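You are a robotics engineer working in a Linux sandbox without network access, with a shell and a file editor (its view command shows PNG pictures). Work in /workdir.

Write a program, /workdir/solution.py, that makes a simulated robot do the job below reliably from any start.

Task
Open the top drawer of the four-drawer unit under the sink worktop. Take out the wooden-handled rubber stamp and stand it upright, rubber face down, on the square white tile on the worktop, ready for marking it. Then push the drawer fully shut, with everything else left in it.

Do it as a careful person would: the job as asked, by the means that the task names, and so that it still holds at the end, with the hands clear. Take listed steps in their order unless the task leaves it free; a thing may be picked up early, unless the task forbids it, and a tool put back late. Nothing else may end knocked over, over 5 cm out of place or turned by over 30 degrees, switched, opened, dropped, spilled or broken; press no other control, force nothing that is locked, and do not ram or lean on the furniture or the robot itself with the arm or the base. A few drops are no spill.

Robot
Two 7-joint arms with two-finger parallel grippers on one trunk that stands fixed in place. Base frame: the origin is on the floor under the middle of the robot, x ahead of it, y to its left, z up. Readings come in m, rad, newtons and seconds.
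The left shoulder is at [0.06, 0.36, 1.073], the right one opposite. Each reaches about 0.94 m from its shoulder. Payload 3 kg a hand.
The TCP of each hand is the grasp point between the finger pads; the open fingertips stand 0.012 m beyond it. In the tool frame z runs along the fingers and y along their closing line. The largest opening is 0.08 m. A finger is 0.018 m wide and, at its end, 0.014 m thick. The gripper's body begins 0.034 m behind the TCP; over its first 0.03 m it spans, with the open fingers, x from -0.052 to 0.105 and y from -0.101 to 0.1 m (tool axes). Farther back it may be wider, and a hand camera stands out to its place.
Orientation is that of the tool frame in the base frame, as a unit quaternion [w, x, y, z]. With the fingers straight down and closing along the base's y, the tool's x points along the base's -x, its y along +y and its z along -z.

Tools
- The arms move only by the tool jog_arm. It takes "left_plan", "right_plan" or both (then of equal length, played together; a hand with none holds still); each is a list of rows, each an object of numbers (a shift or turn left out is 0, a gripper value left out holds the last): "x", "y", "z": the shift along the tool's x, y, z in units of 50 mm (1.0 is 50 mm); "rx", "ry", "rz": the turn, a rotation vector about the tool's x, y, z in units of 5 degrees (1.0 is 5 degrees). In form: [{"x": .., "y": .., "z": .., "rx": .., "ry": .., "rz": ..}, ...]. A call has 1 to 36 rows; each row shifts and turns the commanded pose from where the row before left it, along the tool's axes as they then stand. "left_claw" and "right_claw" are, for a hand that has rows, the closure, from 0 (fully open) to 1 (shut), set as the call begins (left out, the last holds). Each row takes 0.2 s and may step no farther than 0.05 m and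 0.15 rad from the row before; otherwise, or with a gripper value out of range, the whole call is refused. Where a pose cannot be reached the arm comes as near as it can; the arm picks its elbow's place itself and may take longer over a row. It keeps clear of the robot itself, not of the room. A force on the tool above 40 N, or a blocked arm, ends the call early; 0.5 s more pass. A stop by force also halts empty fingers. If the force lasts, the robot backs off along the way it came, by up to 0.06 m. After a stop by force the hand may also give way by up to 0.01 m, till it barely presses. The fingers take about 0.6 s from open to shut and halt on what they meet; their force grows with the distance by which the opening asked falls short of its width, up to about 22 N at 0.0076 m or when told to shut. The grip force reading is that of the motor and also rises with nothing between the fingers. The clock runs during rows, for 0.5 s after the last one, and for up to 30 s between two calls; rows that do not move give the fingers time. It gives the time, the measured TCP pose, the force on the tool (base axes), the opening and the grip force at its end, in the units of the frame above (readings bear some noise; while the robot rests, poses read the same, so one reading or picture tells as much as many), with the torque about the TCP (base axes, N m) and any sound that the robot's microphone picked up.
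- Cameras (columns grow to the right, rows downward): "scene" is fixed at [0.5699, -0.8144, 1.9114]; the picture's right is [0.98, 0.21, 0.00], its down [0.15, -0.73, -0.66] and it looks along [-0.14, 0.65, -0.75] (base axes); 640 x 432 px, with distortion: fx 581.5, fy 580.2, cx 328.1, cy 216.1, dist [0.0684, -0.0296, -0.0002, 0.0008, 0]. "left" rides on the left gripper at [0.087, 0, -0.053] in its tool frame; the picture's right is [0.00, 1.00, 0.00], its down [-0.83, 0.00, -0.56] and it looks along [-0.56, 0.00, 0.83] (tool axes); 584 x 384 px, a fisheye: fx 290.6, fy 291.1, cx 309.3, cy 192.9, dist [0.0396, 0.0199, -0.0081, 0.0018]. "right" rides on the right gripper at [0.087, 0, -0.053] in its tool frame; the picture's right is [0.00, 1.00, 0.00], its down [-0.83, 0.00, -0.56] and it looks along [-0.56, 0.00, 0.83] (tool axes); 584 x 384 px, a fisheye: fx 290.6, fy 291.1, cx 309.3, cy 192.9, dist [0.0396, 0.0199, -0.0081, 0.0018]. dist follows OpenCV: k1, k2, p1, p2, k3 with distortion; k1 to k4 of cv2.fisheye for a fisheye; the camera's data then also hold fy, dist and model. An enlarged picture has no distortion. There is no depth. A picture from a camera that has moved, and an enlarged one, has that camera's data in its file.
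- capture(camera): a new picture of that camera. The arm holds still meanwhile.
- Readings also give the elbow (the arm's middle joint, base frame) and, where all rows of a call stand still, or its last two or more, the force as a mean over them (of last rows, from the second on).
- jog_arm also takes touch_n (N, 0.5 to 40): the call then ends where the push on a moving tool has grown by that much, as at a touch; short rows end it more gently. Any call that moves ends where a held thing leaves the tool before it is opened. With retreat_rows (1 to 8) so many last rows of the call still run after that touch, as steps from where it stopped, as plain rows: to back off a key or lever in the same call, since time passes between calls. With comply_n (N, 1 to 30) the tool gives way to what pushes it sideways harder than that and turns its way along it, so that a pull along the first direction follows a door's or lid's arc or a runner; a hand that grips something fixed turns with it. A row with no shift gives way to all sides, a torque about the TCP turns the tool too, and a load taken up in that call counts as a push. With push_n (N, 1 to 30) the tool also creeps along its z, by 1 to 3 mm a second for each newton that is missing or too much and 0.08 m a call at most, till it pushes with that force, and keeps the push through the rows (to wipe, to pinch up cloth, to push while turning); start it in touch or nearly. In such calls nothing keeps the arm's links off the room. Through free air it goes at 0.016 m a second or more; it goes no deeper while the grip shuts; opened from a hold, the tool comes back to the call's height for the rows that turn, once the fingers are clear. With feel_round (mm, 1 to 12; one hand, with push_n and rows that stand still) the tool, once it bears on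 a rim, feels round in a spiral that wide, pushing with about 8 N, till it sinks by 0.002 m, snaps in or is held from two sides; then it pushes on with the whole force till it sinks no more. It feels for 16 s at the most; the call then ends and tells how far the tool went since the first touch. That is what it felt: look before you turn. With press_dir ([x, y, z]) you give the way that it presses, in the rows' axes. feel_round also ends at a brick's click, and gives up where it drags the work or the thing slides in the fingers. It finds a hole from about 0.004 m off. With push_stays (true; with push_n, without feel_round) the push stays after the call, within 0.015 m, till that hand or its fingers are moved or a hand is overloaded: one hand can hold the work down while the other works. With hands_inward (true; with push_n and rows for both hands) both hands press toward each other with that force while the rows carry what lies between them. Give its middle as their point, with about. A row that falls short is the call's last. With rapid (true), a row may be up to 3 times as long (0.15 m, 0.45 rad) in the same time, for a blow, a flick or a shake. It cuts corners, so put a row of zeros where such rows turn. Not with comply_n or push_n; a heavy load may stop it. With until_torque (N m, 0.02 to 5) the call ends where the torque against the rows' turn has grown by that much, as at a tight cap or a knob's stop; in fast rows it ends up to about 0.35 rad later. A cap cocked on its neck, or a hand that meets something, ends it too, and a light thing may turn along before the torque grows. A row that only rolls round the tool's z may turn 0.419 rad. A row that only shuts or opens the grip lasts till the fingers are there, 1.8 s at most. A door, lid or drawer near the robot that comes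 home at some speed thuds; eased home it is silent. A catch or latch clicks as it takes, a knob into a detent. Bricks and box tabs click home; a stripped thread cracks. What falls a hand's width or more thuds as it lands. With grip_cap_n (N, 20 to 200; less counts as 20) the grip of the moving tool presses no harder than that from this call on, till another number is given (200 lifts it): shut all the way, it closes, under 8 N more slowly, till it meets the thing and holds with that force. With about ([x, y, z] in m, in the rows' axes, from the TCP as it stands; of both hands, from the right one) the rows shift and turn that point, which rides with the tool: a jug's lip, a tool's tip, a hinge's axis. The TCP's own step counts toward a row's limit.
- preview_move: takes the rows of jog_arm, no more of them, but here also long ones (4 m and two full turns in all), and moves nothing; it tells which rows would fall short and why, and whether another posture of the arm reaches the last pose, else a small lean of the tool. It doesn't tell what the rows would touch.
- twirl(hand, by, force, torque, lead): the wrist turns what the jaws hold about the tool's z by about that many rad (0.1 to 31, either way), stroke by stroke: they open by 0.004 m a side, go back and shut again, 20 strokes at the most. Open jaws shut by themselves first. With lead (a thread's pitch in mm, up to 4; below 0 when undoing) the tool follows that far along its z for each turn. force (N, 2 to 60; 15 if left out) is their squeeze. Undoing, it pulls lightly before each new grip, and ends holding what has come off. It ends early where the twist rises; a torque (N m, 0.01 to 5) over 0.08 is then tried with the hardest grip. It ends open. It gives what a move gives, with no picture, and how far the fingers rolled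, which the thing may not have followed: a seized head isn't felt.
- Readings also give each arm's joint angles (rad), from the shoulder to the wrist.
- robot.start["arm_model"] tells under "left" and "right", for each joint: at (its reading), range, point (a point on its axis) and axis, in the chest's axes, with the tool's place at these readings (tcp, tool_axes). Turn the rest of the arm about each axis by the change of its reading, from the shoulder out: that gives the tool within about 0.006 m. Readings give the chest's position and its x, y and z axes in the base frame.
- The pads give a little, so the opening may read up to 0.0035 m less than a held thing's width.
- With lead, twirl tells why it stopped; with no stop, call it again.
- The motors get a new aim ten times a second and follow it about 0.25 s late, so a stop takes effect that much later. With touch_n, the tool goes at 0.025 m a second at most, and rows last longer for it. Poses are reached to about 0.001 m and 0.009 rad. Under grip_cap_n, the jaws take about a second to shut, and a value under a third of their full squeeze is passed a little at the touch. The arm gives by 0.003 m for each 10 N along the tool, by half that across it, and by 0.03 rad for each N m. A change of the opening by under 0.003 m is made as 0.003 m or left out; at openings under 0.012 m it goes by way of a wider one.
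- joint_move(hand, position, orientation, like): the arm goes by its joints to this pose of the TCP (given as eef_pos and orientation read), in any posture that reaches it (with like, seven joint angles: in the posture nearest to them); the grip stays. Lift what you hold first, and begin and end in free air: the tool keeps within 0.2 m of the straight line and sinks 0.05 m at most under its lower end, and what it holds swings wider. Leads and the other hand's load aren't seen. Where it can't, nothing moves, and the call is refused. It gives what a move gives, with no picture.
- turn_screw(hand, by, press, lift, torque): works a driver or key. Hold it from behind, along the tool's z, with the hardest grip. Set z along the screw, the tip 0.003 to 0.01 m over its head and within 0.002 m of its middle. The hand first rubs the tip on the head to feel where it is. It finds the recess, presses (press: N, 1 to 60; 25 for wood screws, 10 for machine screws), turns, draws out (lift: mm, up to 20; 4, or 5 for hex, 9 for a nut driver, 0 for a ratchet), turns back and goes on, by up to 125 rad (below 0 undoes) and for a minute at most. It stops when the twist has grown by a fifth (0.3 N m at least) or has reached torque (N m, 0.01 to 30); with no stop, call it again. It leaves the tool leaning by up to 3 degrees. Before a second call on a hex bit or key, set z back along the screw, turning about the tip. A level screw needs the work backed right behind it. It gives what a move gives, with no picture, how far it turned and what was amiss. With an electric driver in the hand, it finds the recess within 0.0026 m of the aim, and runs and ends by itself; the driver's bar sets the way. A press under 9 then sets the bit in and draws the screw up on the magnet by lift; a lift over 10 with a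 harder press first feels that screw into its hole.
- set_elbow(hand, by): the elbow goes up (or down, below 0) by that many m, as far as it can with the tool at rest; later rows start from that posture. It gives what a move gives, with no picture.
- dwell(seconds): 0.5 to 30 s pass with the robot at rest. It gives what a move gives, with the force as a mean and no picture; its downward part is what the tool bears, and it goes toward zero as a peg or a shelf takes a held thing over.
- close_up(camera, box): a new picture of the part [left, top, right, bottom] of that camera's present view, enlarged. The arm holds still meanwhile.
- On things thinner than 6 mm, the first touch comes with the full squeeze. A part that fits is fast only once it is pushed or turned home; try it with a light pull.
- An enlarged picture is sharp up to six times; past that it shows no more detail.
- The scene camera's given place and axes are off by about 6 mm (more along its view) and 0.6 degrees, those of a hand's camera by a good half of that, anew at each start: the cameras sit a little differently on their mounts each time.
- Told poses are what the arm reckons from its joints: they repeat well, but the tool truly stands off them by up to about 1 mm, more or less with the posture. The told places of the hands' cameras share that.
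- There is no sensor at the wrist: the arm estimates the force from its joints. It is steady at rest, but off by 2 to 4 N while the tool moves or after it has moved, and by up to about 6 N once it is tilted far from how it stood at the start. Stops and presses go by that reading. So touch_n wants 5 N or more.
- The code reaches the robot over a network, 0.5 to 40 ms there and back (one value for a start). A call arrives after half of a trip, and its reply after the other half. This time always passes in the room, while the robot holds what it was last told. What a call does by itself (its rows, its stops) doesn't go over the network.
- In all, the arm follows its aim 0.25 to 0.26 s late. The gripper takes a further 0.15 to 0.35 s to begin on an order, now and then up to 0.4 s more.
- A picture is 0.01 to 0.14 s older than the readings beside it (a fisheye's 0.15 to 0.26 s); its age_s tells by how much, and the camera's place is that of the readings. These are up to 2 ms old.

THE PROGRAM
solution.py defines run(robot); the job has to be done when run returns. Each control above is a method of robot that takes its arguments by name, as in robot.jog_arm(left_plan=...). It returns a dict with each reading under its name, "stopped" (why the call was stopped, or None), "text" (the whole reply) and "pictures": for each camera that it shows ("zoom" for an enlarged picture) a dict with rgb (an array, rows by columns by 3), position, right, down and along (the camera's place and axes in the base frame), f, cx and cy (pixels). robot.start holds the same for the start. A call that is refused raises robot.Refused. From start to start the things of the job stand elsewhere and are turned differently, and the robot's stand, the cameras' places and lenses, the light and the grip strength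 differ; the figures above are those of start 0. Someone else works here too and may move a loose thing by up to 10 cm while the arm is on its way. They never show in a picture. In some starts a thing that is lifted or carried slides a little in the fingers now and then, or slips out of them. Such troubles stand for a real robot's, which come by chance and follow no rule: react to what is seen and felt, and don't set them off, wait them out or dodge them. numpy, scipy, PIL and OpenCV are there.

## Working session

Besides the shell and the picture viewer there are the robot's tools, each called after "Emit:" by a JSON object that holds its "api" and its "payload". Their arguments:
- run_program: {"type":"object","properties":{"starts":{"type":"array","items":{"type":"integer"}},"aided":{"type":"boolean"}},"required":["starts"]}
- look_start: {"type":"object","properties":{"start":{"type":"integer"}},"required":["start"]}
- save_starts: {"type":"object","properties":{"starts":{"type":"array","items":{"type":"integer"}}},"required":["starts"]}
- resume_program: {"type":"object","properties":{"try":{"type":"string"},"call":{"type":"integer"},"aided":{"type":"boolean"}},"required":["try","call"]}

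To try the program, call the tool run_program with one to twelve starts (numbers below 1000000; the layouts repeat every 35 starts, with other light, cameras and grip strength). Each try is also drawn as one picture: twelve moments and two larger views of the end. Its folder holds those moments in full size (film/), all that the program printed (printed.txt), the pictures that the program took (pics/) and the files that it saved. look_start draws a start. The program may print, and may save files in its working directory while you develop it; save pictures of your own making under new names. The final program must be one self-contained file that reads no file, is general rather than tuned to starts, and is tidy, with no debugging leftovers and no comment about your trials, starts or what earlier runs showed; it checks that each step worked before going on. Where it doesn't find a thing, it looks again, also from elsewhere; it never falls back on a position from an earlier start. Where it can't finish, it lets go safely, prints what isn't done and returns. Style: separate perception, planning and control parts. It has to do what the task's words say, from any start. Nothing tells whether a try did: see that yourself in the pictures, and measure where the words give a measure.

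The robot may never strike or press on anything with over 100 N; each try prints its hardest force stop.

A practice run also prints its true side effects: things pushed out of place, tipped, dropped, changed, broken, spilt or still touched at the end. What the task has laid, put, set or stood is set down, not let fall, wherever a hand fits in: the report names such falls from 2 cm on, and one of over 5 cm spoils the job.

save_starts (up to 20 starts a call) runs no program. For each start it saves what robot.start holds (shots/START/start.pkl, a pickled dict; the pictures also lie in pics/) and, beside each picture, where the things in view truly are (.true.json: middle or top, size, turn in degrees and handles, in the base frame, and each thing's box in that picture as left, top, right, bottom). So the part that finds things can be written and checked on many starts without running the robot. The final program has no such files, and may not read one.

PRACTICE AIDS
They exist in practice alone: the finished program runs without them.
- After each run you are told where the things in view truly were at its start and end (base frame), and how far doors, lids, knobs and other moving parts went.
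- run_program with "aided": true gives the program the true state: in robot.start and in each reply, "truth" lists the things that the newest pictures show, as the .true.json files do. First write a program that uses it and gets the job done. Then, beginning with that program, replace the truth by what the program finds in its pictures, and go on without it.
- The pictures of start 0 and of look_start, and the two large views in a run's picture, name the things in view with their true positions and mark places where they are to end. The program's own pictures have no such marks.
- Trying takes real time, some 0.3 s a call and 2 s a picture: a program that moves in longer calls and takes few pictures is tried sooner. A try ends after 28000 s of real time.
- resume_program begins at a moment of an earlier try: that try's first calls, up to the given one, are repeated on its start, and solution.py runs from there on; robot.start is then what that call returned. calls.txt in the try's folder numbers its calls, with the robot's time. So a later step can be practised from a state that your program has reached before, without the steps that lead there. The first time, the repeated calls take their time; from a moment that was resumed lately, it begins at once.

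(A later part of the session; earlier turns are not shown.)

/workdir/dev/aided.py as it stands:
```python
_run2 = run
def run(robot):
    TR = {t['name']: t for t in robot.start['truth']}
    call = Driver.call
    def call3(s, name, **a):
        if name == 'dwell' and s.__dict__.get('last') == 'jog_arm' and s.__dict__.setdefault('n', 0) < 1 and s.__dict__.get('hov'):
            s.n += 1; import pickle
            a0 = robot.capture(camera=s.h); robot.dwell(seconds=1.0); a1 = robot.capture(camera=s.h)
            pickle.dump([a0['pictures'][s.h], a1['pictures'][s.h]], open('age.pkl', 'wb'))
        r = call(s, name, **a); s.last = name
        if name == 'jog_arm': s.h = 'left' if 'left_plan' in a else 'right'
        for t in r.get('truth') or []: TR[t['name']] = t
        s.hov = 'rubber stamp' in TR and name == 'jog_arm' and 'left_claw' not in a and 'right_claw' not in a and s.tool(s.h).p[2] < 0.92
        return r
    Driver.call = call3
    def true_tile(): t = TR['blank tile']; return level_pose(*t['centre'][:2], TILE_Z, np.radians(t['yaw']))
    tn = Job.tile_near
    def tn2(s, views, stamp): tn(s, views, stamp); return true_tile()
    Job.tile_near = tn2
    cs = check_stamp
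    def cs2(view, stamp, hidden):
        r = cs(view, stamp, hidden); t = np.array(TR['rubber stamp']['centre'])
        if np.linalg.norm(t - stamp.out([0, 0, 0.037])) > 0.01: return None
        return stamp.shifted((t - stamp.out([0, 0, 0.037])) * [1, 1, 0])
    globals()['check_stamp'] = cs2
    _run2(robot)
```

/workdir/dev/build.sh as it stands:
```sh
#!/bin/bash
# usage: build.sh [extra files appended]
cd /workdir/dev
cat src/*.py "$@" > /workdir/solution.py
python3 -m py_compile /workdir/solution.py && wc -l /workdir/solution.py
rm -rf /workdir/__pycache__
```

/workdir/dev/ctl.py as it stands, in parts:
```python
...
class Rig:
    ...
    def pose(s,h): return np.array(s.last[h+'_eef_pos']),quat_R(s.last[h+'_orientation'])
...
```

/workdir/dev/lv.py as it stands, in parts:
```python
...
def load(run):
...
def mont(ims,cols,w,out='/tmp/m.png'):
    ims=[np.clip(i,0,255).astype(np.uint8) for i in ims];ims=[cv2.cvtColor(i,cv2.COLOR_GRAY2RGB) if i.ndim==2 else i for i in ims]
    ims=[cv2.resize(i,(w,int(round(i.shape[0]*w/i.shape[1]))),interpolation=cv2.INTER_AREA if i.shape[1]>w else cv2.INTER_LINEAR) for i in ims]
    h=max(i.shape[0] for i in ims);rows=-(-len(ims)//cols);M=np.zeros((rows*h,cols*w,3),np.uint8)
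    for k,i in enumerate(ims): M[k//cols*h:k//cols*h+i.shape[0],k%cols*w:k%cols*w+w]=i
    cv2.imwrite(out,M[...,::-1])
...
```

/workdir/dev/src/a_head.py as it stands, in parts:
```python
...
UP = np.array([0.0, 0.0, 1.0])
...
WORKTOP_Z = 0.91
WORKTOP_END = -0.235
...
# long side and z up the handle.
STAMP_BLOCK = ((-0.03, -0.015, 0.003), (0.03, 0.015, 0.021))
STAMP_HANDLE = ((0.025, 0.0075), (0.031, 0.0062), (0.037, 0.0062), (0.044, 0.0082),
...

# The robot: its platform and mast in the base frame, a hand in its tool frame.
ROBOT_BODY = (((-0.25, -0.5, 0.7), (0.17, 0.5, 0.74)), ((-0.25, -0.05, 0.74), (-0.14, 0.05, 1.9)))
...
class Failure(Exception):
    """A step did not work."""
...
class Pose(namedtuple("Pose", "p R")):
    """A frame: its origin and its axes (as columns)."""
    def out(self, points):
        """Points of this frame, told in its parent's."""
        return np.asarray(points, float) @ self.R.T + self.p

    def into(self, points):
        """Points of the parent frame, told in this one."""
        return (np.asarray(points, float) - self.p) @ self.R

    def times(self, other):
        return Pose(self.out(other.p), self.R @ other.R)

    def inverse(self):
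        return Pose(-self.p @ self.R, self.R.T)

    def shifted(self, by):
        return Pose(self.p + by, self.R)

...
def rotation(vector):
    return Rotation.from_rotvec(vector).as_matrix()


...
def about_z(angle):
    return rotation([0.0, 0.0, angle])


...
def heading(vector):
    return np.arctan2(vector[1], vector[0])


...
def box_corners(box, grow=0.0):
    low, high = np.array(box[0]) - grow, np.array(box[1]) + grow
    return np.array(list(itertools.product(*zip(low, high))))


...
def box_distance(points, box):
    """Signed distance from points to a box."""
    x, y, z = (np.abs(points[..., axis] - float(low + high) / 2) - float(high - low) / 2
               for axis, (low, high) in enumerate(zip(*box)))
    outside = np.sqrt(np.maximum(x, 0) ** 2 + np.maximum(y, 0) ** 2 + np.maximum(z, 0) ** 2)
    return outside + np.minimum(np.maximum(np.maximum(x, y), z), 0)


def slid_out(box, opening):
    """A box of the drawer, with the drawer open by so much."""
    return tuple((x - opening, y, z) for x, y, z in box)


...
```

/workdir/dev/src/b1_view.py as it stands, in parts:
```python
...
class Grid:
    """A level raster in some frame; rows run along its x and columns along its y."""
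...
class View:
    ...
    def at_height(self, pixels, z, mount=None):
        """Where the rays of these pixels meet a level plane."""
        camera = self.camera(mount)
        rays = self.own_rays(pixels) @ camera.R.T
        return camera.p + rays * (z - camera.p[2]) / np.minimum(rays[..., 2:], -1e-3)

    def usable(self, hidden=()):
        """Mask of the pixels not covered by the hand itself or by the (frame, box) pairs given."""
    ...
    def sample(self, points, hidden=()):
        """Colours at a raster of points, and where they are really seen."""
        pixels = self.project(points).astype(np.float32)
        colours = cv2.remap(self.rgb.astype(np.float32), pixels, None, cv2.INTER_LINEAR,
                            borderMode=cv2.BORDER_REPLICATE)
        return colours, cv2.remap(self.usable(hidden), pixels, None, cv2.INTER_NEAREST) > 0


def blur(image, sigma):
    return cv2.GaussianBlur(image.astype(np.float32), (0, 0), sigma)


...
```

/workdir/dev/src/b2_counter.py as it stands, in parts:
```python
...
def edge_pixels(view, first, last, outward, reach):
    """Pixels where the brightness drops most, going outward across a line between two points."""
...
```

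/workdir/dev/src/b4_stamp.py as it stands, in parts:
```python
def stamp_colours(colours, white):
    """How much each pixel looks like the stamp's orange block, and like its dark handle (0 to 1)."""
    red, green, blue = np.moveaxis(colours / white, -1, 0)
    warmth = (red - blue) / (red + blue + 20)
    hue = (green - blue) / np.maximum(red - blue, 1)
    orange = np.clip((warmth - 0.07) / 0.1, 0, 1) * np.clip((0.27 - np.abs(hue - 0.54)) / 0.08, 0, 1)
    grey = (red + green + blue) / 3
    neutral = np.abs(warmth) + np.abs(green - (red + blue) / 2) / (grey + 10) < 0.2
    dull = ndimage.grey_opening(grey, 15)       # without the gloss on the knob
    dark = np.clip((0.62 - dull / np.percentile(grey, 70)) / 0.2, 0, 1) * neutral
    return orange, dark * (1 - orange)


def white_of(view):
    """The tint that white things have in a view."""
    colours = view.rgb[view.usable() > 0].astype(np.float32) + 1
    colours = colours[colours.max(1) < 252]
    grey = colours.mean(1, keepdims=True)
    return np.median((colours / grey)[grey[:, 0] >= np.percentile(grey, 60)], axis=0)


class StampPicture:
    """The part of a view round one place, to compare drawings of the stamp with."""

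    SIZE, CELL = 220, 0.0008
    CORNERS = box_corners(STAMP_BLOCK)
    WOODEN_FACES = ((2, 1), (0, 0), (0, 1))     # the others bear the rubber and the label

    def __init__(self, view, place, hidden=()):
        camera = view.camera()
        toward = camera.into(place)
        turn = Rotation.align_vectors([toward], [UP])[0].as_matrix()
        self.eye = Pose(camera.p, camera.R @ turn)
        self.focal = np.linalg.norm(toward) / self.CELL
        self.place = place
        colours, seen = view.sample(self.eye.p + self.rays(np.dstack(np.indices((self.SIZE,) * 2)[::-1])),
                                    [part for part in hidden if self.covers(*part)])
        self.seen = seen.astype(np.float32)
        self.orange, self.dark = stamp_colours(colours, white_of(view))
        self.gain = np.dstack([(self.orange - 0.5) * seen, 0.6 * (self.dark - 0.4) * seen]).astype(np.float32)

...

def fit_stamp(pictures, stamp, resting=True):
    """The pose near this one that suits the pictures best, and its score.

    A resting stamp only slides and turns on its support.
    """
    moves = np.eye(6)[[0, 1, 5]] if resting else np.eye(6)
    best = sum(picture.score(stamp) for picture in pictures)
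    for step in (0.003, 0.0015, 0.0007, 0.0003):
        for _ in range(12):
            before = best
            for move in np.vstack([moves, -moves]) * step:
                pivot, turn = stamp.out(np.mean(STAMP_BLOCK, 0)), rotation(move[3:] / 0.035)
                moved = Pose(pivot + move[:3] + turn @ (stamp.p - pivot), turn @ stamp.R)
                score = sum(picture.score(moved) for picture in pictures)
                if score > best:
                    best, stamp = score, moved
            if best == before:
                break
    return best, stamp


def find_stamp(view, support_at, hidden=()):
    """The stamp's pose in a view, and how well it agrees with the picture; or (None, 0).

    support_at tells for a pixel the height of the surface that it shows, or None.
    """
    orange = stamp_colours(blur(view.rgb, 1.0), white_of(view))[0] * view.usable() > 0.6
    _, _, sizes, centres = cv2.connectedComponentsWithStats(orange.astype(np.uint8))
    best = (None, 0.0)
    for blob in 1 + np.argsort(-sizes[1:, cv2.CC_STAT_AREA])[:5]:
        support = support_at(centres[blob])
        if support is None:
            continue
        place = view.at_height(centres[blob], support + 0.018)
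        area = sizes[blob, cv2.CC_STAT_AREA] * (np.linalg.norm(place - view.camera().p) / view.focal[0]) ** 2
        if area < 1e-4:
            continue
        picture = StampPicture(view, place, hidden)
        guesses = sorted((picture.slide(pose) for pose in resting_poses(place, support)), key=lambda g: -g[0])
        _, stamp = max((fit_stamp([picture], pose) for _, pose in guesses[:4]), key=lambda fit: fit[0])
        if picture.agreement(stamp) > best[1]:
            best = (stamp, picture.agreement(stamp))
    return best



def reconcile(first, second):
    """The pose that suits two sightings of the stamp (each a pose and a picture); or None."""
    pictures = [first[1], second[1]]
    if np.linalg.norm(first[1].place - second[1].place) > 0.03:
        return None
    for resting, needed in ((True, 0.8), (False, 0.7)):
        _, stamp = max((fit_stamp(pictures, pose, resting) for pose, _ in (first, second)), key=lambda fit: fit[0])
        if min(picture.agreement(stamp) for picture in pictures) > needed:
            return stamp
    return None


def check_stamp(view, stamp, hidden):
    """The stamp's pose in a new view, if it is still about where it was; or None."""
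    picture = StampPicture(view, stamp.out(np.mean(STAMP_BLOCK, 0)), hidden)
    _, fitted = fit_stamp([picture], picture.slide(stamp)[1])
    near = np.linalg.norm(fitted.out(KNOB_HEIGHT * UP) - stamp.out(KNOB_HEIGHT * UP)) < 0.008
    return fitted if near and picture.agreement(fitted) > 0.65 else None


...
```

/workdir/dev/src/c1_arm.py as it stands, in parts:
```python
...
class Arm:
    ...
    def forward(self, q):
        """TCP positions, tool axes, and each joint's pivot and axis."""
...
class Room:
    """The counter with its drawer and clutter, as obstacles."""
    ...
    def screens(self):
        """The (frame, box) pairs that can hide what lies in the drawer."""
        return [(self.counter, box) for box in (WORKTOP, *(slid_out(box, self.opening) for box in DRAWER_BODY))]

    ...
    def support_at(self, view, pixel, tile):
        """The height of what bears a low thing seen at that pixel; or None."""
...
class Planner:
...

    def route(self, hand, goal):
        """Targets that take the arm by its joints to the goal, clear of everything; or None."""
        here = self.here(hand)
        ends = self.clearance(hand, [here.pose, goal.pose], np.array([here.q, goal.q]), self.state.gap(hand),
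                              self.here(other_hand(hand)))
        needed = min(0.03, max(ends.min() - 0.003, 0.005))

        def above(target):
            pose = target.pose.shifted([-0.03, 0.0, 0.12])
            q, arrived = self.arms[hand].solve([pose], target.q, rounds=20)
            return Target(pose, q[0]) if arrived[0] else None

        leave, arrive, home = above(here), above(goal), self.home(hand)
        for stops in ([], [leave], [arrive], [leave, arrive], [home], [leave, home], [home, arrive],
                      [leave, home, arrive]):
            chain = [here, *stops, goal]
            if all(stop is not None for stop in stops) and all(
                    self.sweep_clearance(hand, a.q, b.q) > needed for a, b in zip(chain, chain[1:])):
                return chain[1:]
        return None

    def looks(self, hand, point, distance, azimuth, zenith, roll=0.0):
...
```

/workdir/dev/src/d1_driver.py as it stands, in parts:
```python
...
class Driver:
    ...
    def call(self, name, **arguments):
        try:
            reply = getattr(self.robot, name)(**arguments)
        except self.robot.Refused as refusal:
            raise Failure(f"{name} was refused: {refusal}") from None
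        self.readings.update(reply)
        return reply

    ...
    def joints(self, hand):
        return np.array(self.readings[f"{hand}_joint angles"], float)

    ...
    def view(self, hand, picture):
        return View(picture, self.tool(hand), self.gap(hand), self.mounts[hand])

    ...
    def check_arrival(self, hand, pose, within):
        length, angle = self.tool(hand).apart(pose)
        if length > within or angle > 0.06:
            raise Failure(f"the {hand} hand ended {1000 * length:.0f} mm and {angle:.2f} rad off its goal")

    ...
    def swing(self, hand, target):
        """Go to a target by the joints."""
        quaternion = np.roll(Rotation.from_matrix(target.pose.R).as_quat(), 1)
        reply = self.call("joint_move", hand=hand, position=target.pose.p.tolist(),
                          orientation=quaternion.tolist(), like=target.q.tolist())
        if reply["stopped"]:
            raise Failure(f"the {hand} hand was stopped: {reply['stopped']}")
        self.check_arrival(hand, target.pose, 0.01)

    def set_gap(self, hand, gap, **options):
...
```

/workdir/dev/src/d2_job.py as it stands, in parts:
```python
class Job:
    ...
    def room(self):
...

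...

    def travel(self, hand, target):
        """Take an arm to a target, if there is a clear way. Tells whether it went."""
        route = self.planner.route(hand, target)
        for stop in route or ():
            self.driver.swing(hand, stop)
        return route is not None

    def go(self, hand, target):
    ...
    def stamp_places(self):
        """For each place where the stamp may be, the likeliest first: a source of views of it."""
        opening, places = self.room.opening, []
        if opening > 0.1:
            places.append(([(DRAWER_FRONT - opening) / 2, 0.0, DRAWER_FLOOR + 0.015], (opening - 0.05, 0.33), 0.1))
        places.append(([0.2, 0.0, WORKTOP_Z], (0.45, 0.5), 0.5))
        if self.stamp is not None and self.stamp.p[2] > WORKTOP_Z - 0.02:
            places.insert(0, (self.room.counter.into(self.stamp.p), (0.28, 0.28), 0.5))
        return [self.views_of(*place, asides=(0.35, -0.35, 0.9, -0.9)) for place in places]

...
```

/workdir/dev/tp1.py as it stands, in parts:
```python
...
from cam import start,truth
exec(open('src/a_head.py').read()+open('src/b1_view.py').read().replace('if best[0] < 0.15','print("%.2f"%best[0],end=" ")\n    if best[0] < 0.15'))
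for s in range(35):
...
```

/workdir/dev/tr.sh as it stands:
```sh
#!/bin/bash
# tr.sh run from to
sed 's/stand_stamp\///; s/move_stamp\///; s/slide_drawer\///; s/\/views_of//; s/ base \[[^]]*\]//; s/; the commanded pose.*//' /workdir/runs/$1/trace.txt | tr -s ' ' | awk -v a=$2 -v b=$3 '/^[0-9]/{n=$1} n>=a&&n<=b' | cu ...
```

View /tmp/m.png

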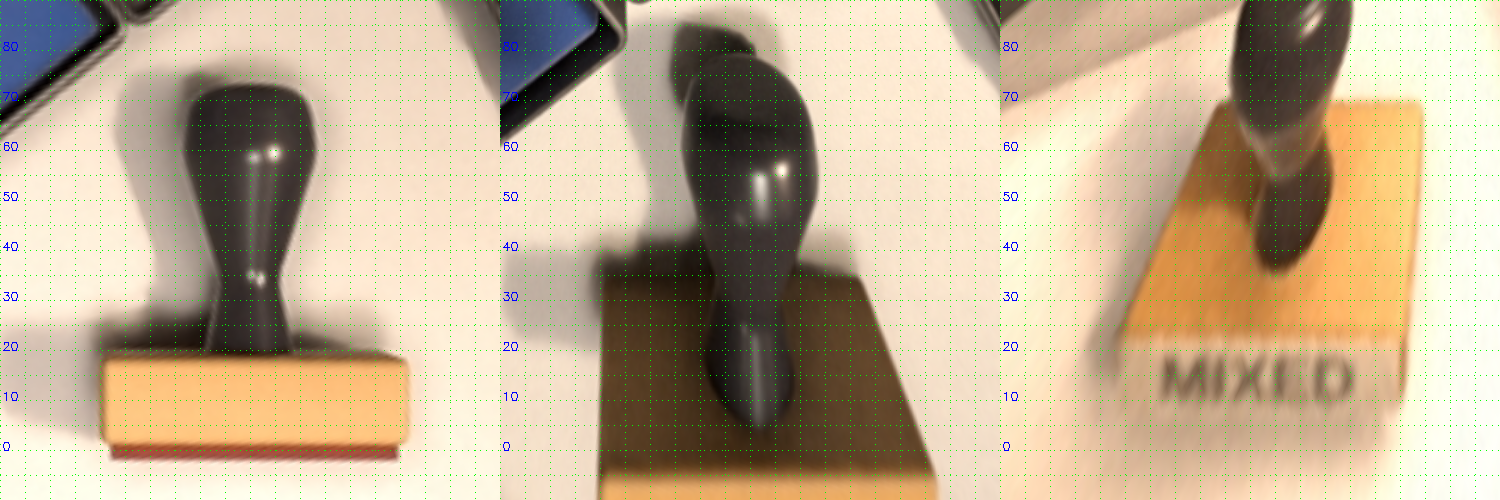

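```bash
cd /workdir/dev; python3 - <<'E'
s=open('src/a_head.py').read()
a=s.index('STAMP_BLOCK ='); b=s.index('# The robot: its platform')
s=s[:a]+'''STAMP_RUBBER = ((-0.0285, -0.0135, 0.0), (0.0285, 0.0135, 0.003))
STAMP_BLOCK = ((-0.03, -0.015, 0.003), (0.03, 0.015, 0.021))
STAMP_LABEL = ((-0.029, -0.015, 0.004), (0.029, -0.015, 0.02))
STAMP_NECK = ((0.021, 0.0085), (0.036, 0.0066))     # height, radius
STAMP_KNOB = ((0.038, 0.007), (0.05, 0.011), (0.056, 0.0126), (0.061, 0.0132), (0.066, 0.0127),
              (0.07, 0.0113), (0.073, 0.0085), (0.074, 0.005))
STAMP_BOXES = (((-0.03, -0.015, 0.0), (0.03, 0.015, 0.021)), ((-0.012, -0.012, 0.021), (0.012, 0.012, 0.073)))
KNOB_HEIGHT, KNOB_RADIUS = 0.061, 0.0132

'''+s[b:]
s=s.replace('''def slid_out(''','''def lathed(profile):
    """Points on rings round the z axis, from pairs of height and radius."""
    angles = np.radians(20) * np.arange(18)
    return np.array([[radius * np.cos(a), radius * np.sin(a), z] for z, radius in profile for a in angles])


def slid_out(''')
open('src/a_head.py','w').write(s)
s=open('src/b4_stamp.py').read()
a=s.index('def white_of'); b=s.index('class StampPicture'); white=s[a:b]
a=s.index('def fit_stamp'); b=s.index('def find_stamp'); fit=s[a:b]
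rest=s[s.index('def reconcile'):]
open('src/b4_stamp.py','w').write(white+'''def stamp_colours(colours, white):
    """How much each pixel looks like the stamp's wood, its knob and its rubber (0 to 1 each)."""
    red, green, blue = np.moveaxis(colours / white, -1, 0)
    warmth = (red - blue) / (red + blue + 20)
    hue = (green - blue) / np.maximum(red - blue, 1)
    hue = np.where(colours[..., 0] > 248, np.minimum(hue, 0.6), hue)       # overexposed wood turns yellow
    warm = np.clip((warmth - 0.07) / 0.1, 0, 1)
    wood = warm * np.clip((0.27 - np.abs(hue - 0.54)) / 0.08, 0, 1)
    rubber = warm * np.clip((0.4 - hue) / 0.1, 0, 1)
    grey = (red + green + blue) / 3
    neutral = np.abs(warmth) + np.abs(green - (red + blue) / 2) / (grey + 10) < 0.2
    dull = ndimage.grey_opening(grey, 15)       # without the gloss on the knob
    dark = np.clip((0.55 - dull / np.percentile(grey, 70)) / 0.2, 0, 1) * neutral
    return np.dstack([wood, dark * (1 - wood), rubber]).astype(np.float32)


class StampPicture:
    """The part of a view round one place, to compare drawings of the stamp with."""

    SIZE, CELL = 220, 0.0008
    WOOD, KNOB, RUBBER, OTHER = range(1, 5)
    INKS = np.eye(5, 3, -1, np.float32)
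    # The stamp's convex parts, from its face upward.
    PARTS = ((RUBBER, box_corners(STAMP_RUBBER)), (WOOD, box_corners(STAMP_BLOCK)),
             (OTHER, lathed(STAMP_NECK)), (KNOB, lathed(STAMP_KNOB)))

    def __init__(self, view, place, hidden=()):
        camera = view.camera()
        toward = camera.into(place)
        turn = Rotation.align_vectors([toward], [UP])[0].as_matrix()
        self.eye = Pose(camera.p, camera.R @ turn)
        self.focal = np.linalg.norm(toward) / self.CELL
        self.place = place
        colours, self.seen = view.sample(self.eye.p + self.rays(np.dstack(np.indices((self.SIZE,) * 2)[::-1])),
                                         [part for part in hidden if self.covers(*part)])
        self.likeness = stamp_colours(colours, white_of(view)) * self.seen[..., None]
        self.gain = (self.likeness - np.float32(0.5)) * self.seen[..., None]

    def rays(self, cells):
        flat = (np.asarray(cells, float) - self.SIZE / 2) / self.focal
        return np.concatenate([flat, np.ones_like(flat[..., :1])], -1) @ self.eye.R.T

    def covers(self, frame, box):
        """Whether a box stands between the camera and the place's surroundings."""
        ends = self.place + box_corners(((-0.03, -0.03, 0.0), (0.03, 0.03, 0.0)))
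        ends = ends[box_distance(frame.into(np.linspace(ends, self.place, 8)), box).min(0) > 0]
        return len(ends) > 0 and box_distance(frame.into(np.linspace(ends, self.eye.p, 80)), box).min() < 0

    def draw(self, stamp):
        """Which part of a stamp at that pose each cell shows, or 0."""
        canvas = np.zeros((self.SIZE, self.SIZE), np.uint8)
        eye, seen_from = stamp.into(self.eye.p), self.eye.inverse().times(stamp)

        def paint(kind, points):
            local = seen_from.out(points)
            cells = 16 * (local[:, :2] / local[:, 2:] * self.focal + self.SIZE / 2)
            cv2.fillConvexPoly(canvas, cv2.convexHull(np.round(cells).astype(np.int32)), kind, shift=4)

        for kind, points in sorted(self.PARTS, key=lambda part: -np.abs(part[1][:, 2] - eye[2]).min()):
            paint(kind, points)
            if kind == self.WOOD and eye[1] < STAMP_LABEL[0][1]:
                paint(self.OTHER, box_corners(STAMP_LABEL))
        return canvas

    def score(self, stamp):
        return float(np.vdot(self.INKS[self.draw(stamp)], self.gain))

    def slide(self, stamp):
        """The best score for the stamp moved across its support, and its pose then."""
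        reach = 32
        drawing = self.INKS[self.draw(stamp)[reach:-reach, reach:-reach]]
        _, best, _, corner = cv2.minMaxLoc(cv2.matchTemplate(self.gain, drawing, cv2.TM_CCORR))
        ray = self.rays(np.array(corner) - reach + self.SIZE / 2)
        return best, stamp.shifted(self.eye.p + ray * (self.place[2] - self.eye.p[2]) / ray[2] - self.place)

    def agreement(self, stamp):
        """How fully the picture bears out this pose, from 0 to 1."""
        drawing = self.draw(stamp)
        masks = np.dstack([drawing == kind for kind in (self.WOOD, self.KNOB, self.RUBBER)])
        cores = ndimage.minimum_filter(masks, (3, 3, 1)) & self.seen[..., None]
        around = ndimage.maximum_filter(masks, (25, 25, 1)) & ~ndimage.maximum_filter(drawing > 0, 3)[..., None]
        wood, dark, rubber = np.moveaxis(self.likeness, -1, 0)
        found = wood[cores[..., 0]].sum() + np.maximum(wood, rubber)[cores[..., 2]].sum()
        expected = cores[..., ::2].sum() + (self.likeness * around)[..., ::2].sum()
        return min(found / max(expected, 150), 0.25 + dark[cores[..., 1]].sum() / max(cores[..., 1].sum(), 200))


def resting_poses(place, support):
    """The ways the stamp can rest on a level support with its block's middle over a place."""
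    tips = [(0, 0), (90, 0), (-90, 0), (0, 90), (0, -90), (0, 106), (0, -106)]
    for tip, yaw in itertools.product(tips, np.radians(15) * np.arange(24)):
        turn = about_z(yaw) @ rotation(np.radians([*tip, 0]))
        depth = -(np.vstack([box_corners(STAMP_BLOCK), box_corners(STAMP_RUBBER)]) @ turn[2]).min()
        yield Pose(np.r_[(place - turn @ np.mean(STAMP_BLOCK, 0))[:2], support + depth], turn)


'''+fit+'''def find_stamp(view, support_at, hidden=()):
    """The stamp's pose in a view, and how well it agrees with the picture; or (None, 0).

    support_at tells for a pixel the height of the surface that it shows, or None.
    """
    warm = stamp_colours(blur(view.rgb, 1.0), white_of(view))[..., ::2].sum(2) * view.usable() > 0.6
    _, _, sizes, centres = cv2.connectedComponentsWithStats(warm.astype(np.uint8))
    best = (None, 0.0)
    for blob in 1 + np.argsort(-sizes[1:, cv2.CC_STAT_AREA])[:6]:
        support = support_at(centres[blob])
        if support is None:
            continue
        place = view.at_height(centres[blob], support + 0.018)
        area = sizes[blob, cv2.CC_STAT_AREA] * (np.linalg.norm(place - view.camera().p) / view.focal[0]) ** 2
        if area < 0.8e-4:
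            continue
        picture = StampPicture(view, place, hidden)
        guesses = sorted((picture.slide(pose) for pose in resting_poses(place, support)), key=lambda g: -g[0])
        _, stamp = max((fit_stamp([picture], pose) for _, pose in guesses[:4]), key=lambda fit: fit[0])
        best = max(best, (stamp, picture.agreement(stamp)), key=lambda found: found[1])
        if best[1] > 0.85:
            break
    return best


'''+rest)
E
./build.sh
cat > t20.py <<'E'
from lv import *
def tstamp(v):
    t=[t for t in v.truth or [] if t['name']=='rubber stamp'];return t[0] if t else None
for run in sys.argv[1:]:
    L=load(run);prev=None;c=L['counter'];out=[]
    e=L['true_counter'].inverse().times(c);out.append('%s ctr %s %.1f |'%(run[4:],(1000*e.p[:2]).round(1),np.degrees(heading(e.R[:,0]))))
    for k,v in enumerate(L['views'][:26]):
        if not('locate_stamp' in v.who or 'take_stamp' in v.who): continue
        t=tstamp(v);room=Room(c,v.opening);hid=room.screens()
        def err(st):
            if st is None: return 'None'
            if t is None: return '?'
            d=(st.out([0,0,.037])-t['centre'])@c.R*1000;return '(%.0f,%.0f,%.0f;%.0f)'%(*d,(np.degrees(heading(st.R[:,0]))-t['yaw']+90)%180-90)
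        if 'take_stamp' in v.who:
            s0=last or v.stamp;p=StampPicture(v,s0.out(np.mean(STAMP_BLOCK,0)),hid);_,f=fit_stamp([p],p.slide(s0)[1]);out.append('H%d %.2f%s'%(k,p.agreement(f),err(f)));continue
        st,ag=find_stamp(v,lambda px:room.support_at(v,px,v.tile),hid);out.append('%d:%.2f%s'%(k,ag,err(st)))
        if st is None or ag<.6: prev=None;continue
        cur=(st,StampPicture(v,st.out(np.mean(STAMP_BLOCK,0)),hid))
        if prev: last=reconcile(prev,cur);out.append('R'+err(last));prev=None
        else: prev=cur
    print(*out,flush=True)
E
export OMP_NUM_THREADS=1; time (python3 t20.py 014_start{0,2,3} > /tmp/a.txt &  python3 t20.py 014_start{4,5,6,8,13} > /tmp/b.txt; wait); cat /tmp/a.txt /tmp/b.txt
```

```text
1595 /workdir/solution.py
start0 ctr [-1.1  2.5] -0.3 | 10:0.97(1,-0,0;0) 11:0.99(1,-1,0;-0) R(2,-0,0;1) H12 0.98(-2,-1,0;-2) 13:0.94(-0,-0,0;-0) 14:0.98(-0,-1,0;0) R(-0,-0,0;-0) 15:0.39(240,121,143;30) 16:0.00None 17:0.93(-0,-0,0;-1) 18:0.98(0,-1,0;0) R(-1,-1,0;0) 19:0.95(-0,-2,0;0) 20:0.97(0,-2,0;-1) R(-0,-2,0;-1) 21:0.93(-0,-2,0;-0) 22:0.98(-0,-2,0;0) R(-0,-2,0;-0) H23 0.95(-1,-0,0;-0) 24:0.95(-0,-1,0;0) 25:0.97(-1,-1,0;1) R(-0,-1,0;0)
start2 ctr [1.5 5.9] -0.0 | 10:0.97(1,-2,-0;-0) 11:0.91(1,-3,0;1) R(1,-2,0;0) H12 0.97(-4,1,0;0) 14:0.95(2,-0,0;2) 15:0.99(3,-1,0;1) R(2,-1,0;1) 18:0.95(2,-1,0;0) 19:0.98(2,-1,0;3) R(2,-1,0;1)
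start3 ctr [-1.4  1.8] -0.1 | 10:0.88(-0,3,-0;-0) 11:0.89(0,1,0;-1) R(1,1,-0;-1) H12 0.93(1,-0,-0;0) 14:0.94(1,-0,0;-1) 15:0.96(1,-1,0;1) R(1,-1,0;-0) 18:0.94(1,0,0;-1) 19:0.94(2,-1,0;1) R(1,-0,0;-0)
start4 ctr [-1.5  2. ] -0.1 | 10:0.91(0,2,0;1) 11:0.93(1,1,0;-0) R(0,1,0;1) H12 0.96(-2,1,0;-0) 14:0.95(2,-0,0;2) 15:0.96(2,-1,0;0) R(2,-0,0;0) 18:0.93(2,0,0;3) 19:0.97(2,-1,0;0) R(2,-0,0;0)
start5 ctr [-0.7  2.9] -0.3 | 10:0.95(-0,1,0;-0) 11:0.88(1,1,0;-1) R(1,1,0;-1) H12 0.96(-0,2,0;0) 14:0.99(2,0,0;-0) 15:0.95(2,-0,0;-2) R(2,-0,0;-0) 18:1.00(2,0,0;0) 19:0.95(2,-1,0;-1) R(2,-0,0;-1)
start6 ctr [-1.7  2.3] 0.2 | 10:0.98(0,-1,0;-0) 11:0.99(0,-0,0;-1) R(0,-1,0;0) H12 0.98(-1,-0,0;1) 14:0.96(-1,-0,0;-1) 15:0.94(-1,-0,0;1) R(-1,-1,0;-1) 18:0.95(-0,-1,0;-1) 19:0.81(-0,-0,0;-1) R(-0,-0,0;-2)
start8 ctr [-2.2  0.5] -0.1 | 10:0.90(2,2,0;1) 11:0.86(1,2,0;0) R(1,2,0;0) H12 0.92(1,0,0;0) 14:0.92(1,0,0;0) 15:0.97(0,-0,0;2) R(0,-0,0;0) 18:0.97(-1,-0,0;1) 19:0.99(-1,-0,0;-1) R(-1,-0,0;1)
start13 ctr [-1.2  2. ] 0.1 | 10:0.98(-0,-1,0;-1) 11:0.97(-1,-2,0;-2) R(-1,-1,0;-1) H12 0.96(-1,-1,0;1) 14:0.95(1,-1,0;2) 15:0.99(0,-0,0;-0) R(0,-1,0;0) 18:0.95(1,-1,0;2) 19:0.98(1,-1,0;-0) R(1,-1,0;1)
real	0m40.821s
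user	1m13.794s
sys	0m0.893s
```

```bash
cd /workdir/dev; cat > t21.py <<'E'
from lv import *
ims=[]
for run in sys.argv[1:]:
    L=load(run);c=L['counter']
    for v in L['views'][2:8]:
        g=Grid(c,(-0.03,0.47),(-0.265,-0.205),WORKTOP_Z,0.0005);col,seen=v.sample(g.points());a=np.clip(col*(.5+.5*seen[...,None]),0,255).astype(np.uint8)
        a[::8,60]=(0,255,0)
        px=edge_pixels(v,*c.out([[0.015,WORKTOP_END,WORKTOP_Z],[0.45,WORKTOP_END,WORKTOP_Z]]),-c.R[:,1],0.005)
        for p in c.into(v.at_height(px,WORKTOP_Z)): cv2.circle(a,(int((p[1]+.265)/.0005),int((p[0]+.03)/.0005)),1,(255,0,0),-1)
        ims.append(a);print(c.into(v.camera().p)[:3].round(2),end='')
    print(L['mounts'])
mont(ims,12,120)
E
python3 t21.py 014_start2 014_start4
```

```text
[-0.03  0.04  1.26][-0.1  -0.1   1.25][ 0.03 -0.19  1.26][0.03 0.12 1.26][-0.11  0.02  1.24][-0.03 -0.12  1.26]{'right': array([ 0.0009,  0.0039, -0.001 , -0.0019,  0.0005,  0.0015]), 'left': array([-0.0006, -0.0002,  0.0003,  0.0006,  0.0042,  0.0017])}
[-0.03  0.05  1.26][-0.1  -0.09  1.24][ 0.03 -0.19  1.26][0.03 0.12 1.26][-0.1   0.03  1.24][-0.03 -0.12  1.26]{'right': array([-0.0001, -0.0021,  0.0002, -0.0034, -0.    ,  0.0022]), 'left': array([ 0.0011, -0.002 , -0.0003,  0.0013,  0.0052, -0.0027])}
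```

View /tmp/m.png

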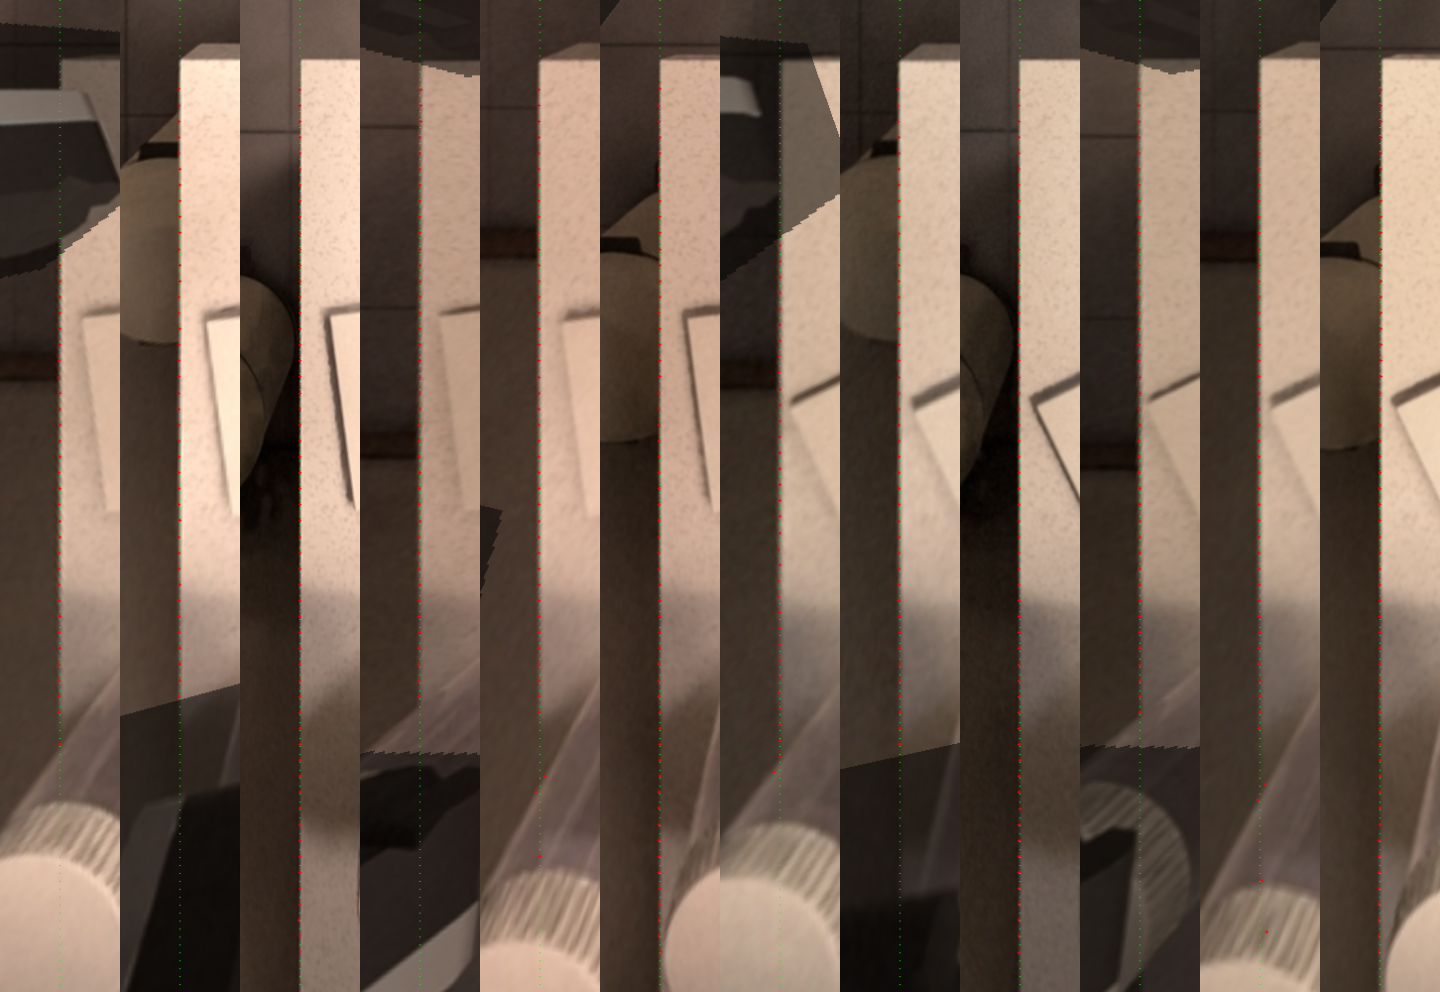

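```bash
cd /workdir/dev; python3 - <<'E'
def sub(f,a,b):
    s=open(f).read(); assert s.count(a)==1,(f,a,s.count(a)); open(f,'w').write(s.replace(a,b))
sub('src/b4_stamp.py','''    """The stamp's pose in a new view, if it is still about where it was; or None."""''','''    """The stamp's pose bettered by a new view, if it is still about where it was; or None."""''')
sub('src/b4_stamp.py','''    return fitted if near and''','''    return stamp.toward(fitted, 0.5) if near and''')
sub('src/c1_arm.py','''                return chain[1:]
        return None
''','''                return [stop for a, b in zip(chain, chain[1:]) for stop in self.short_swings(hand, a, b)]
        return None

    def short_swings(self, hand, first, last):
        """Targets along the joints' even way, so close together that the tool goes nearly straight."""
        count = int(np.ceil(max(np.abs(last.q - first.q)[:6].max() / 1.1, 1.0)))
        q = np.linspace(first.q, last.q, count + 1)
        tcp, tool, _, _ = self.arms[hand].forward(q)
        return [*map(Target, map(Pose, tcp[1:-1], tool[1:-1]), q[1:-1]), last]
''')
sub('src/d1_driver.py','''        """Go to a target by the joints."""
        quaternion = np.roll(Rotation.from_matrix(target.pose.R).as_quat(), 1)
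        reply = self.call("joint_move", hand=hand, position=target.pose.p.tolist(),
                          orientation=quaternion.tolist(), like=target.q.tolist())
        if reply["stopped"]:
            raise Failure(f"the {hand} hand was stopped: {reply['stopped']}")
        self.check_arrival(hand, target.pose, 0.01)
''','''        """Go to a target by the joints. Tells whether the robot took the order."""
        quaternion = np.roll(Rotation.from_matrix(target.pose.R).as_quat(), 1)
        try:
            reply = self.call("joint_move", hand=hand, position=target.pose.p.tolist(),
                              orientation=quaternion.tolist(), like=target.q.tolist())
        except Failure:
            return False
        if reply["stopped"]:
            raise Failure(f"the {hand} hand was stopped: {reply['stopped']}")
        self.check_arrival(hand, target.pose, 0.01)
        return True
''')
sub('src/d2_job.py','''        route = self.planner.route(hand, target)
        for stop in route or ():
            self.driver.swing(hand, stop)
        return route is not None
''','''        for route in itertools.islice(self.planner.routes(hand, target), 3):
            for number, stop in enumerate(route):
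                if not self.driver.swing(hand, stop):
                    break
            else:
                return True
            if number > 0:
                return tries > 1 and self.travel(hand, target, tries - 1)
        return False
''')
sub('src/d2_job.py','def travel(self, hand, target):','def travel(self, hand, target, tries=3):')
sub('src/c1_arm.py','''    def route(self, hand, goal):
        """Targets that take the arm by its joints to the goal, clear of everything; or None."""''','''    def routes(self, hand, goal):
        """Lists of targets that take the arm by its joints to the goal, clear of everything."""''')
sub('src/c1_arm.py','''                return [stop for a, b in zip(chain, chain[1:]) for stop in self.short_swings(hand, a, b)]
        return None
''','''                yield [stop for a, b in zip(chain, chain[1:]) for stop in self.short_swings(hand, a, b)]
''')
sub('src/d2_job.py','''            places.insert(0, (self.room.counter.into(self.stamp.p), (0.28, 0.28), 0.5))''','''            x, y, _ = self.room.counter.into(self.stamp.p)
            if x > 0:
                places.insert(0, ([x, y, WORKTOP_Z], (0.28, 0.28), 0.5))''')
s=open('aided.py').read()
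a=s.index("        if name == 'dwell' and"); b=s.index("        r = call(")
s=s[:a]+s[b:]
a=s.index("    cs = check_stamp"); b=s.index("    _run2(robot)")
s=s[:a]+s[b:]
s=s.replace("        s.hov = 'rubber stamp' in TR and name == 'jog_arm' and 'left_claw' not in a and 'right_claw' not in a and s.tool(s.h).p[2] < 0.92\n","")
open('aided.py','w').write(s)
E
./build.sh debug.py aided.py
```

```text
1692 /workdir/solution.py
```

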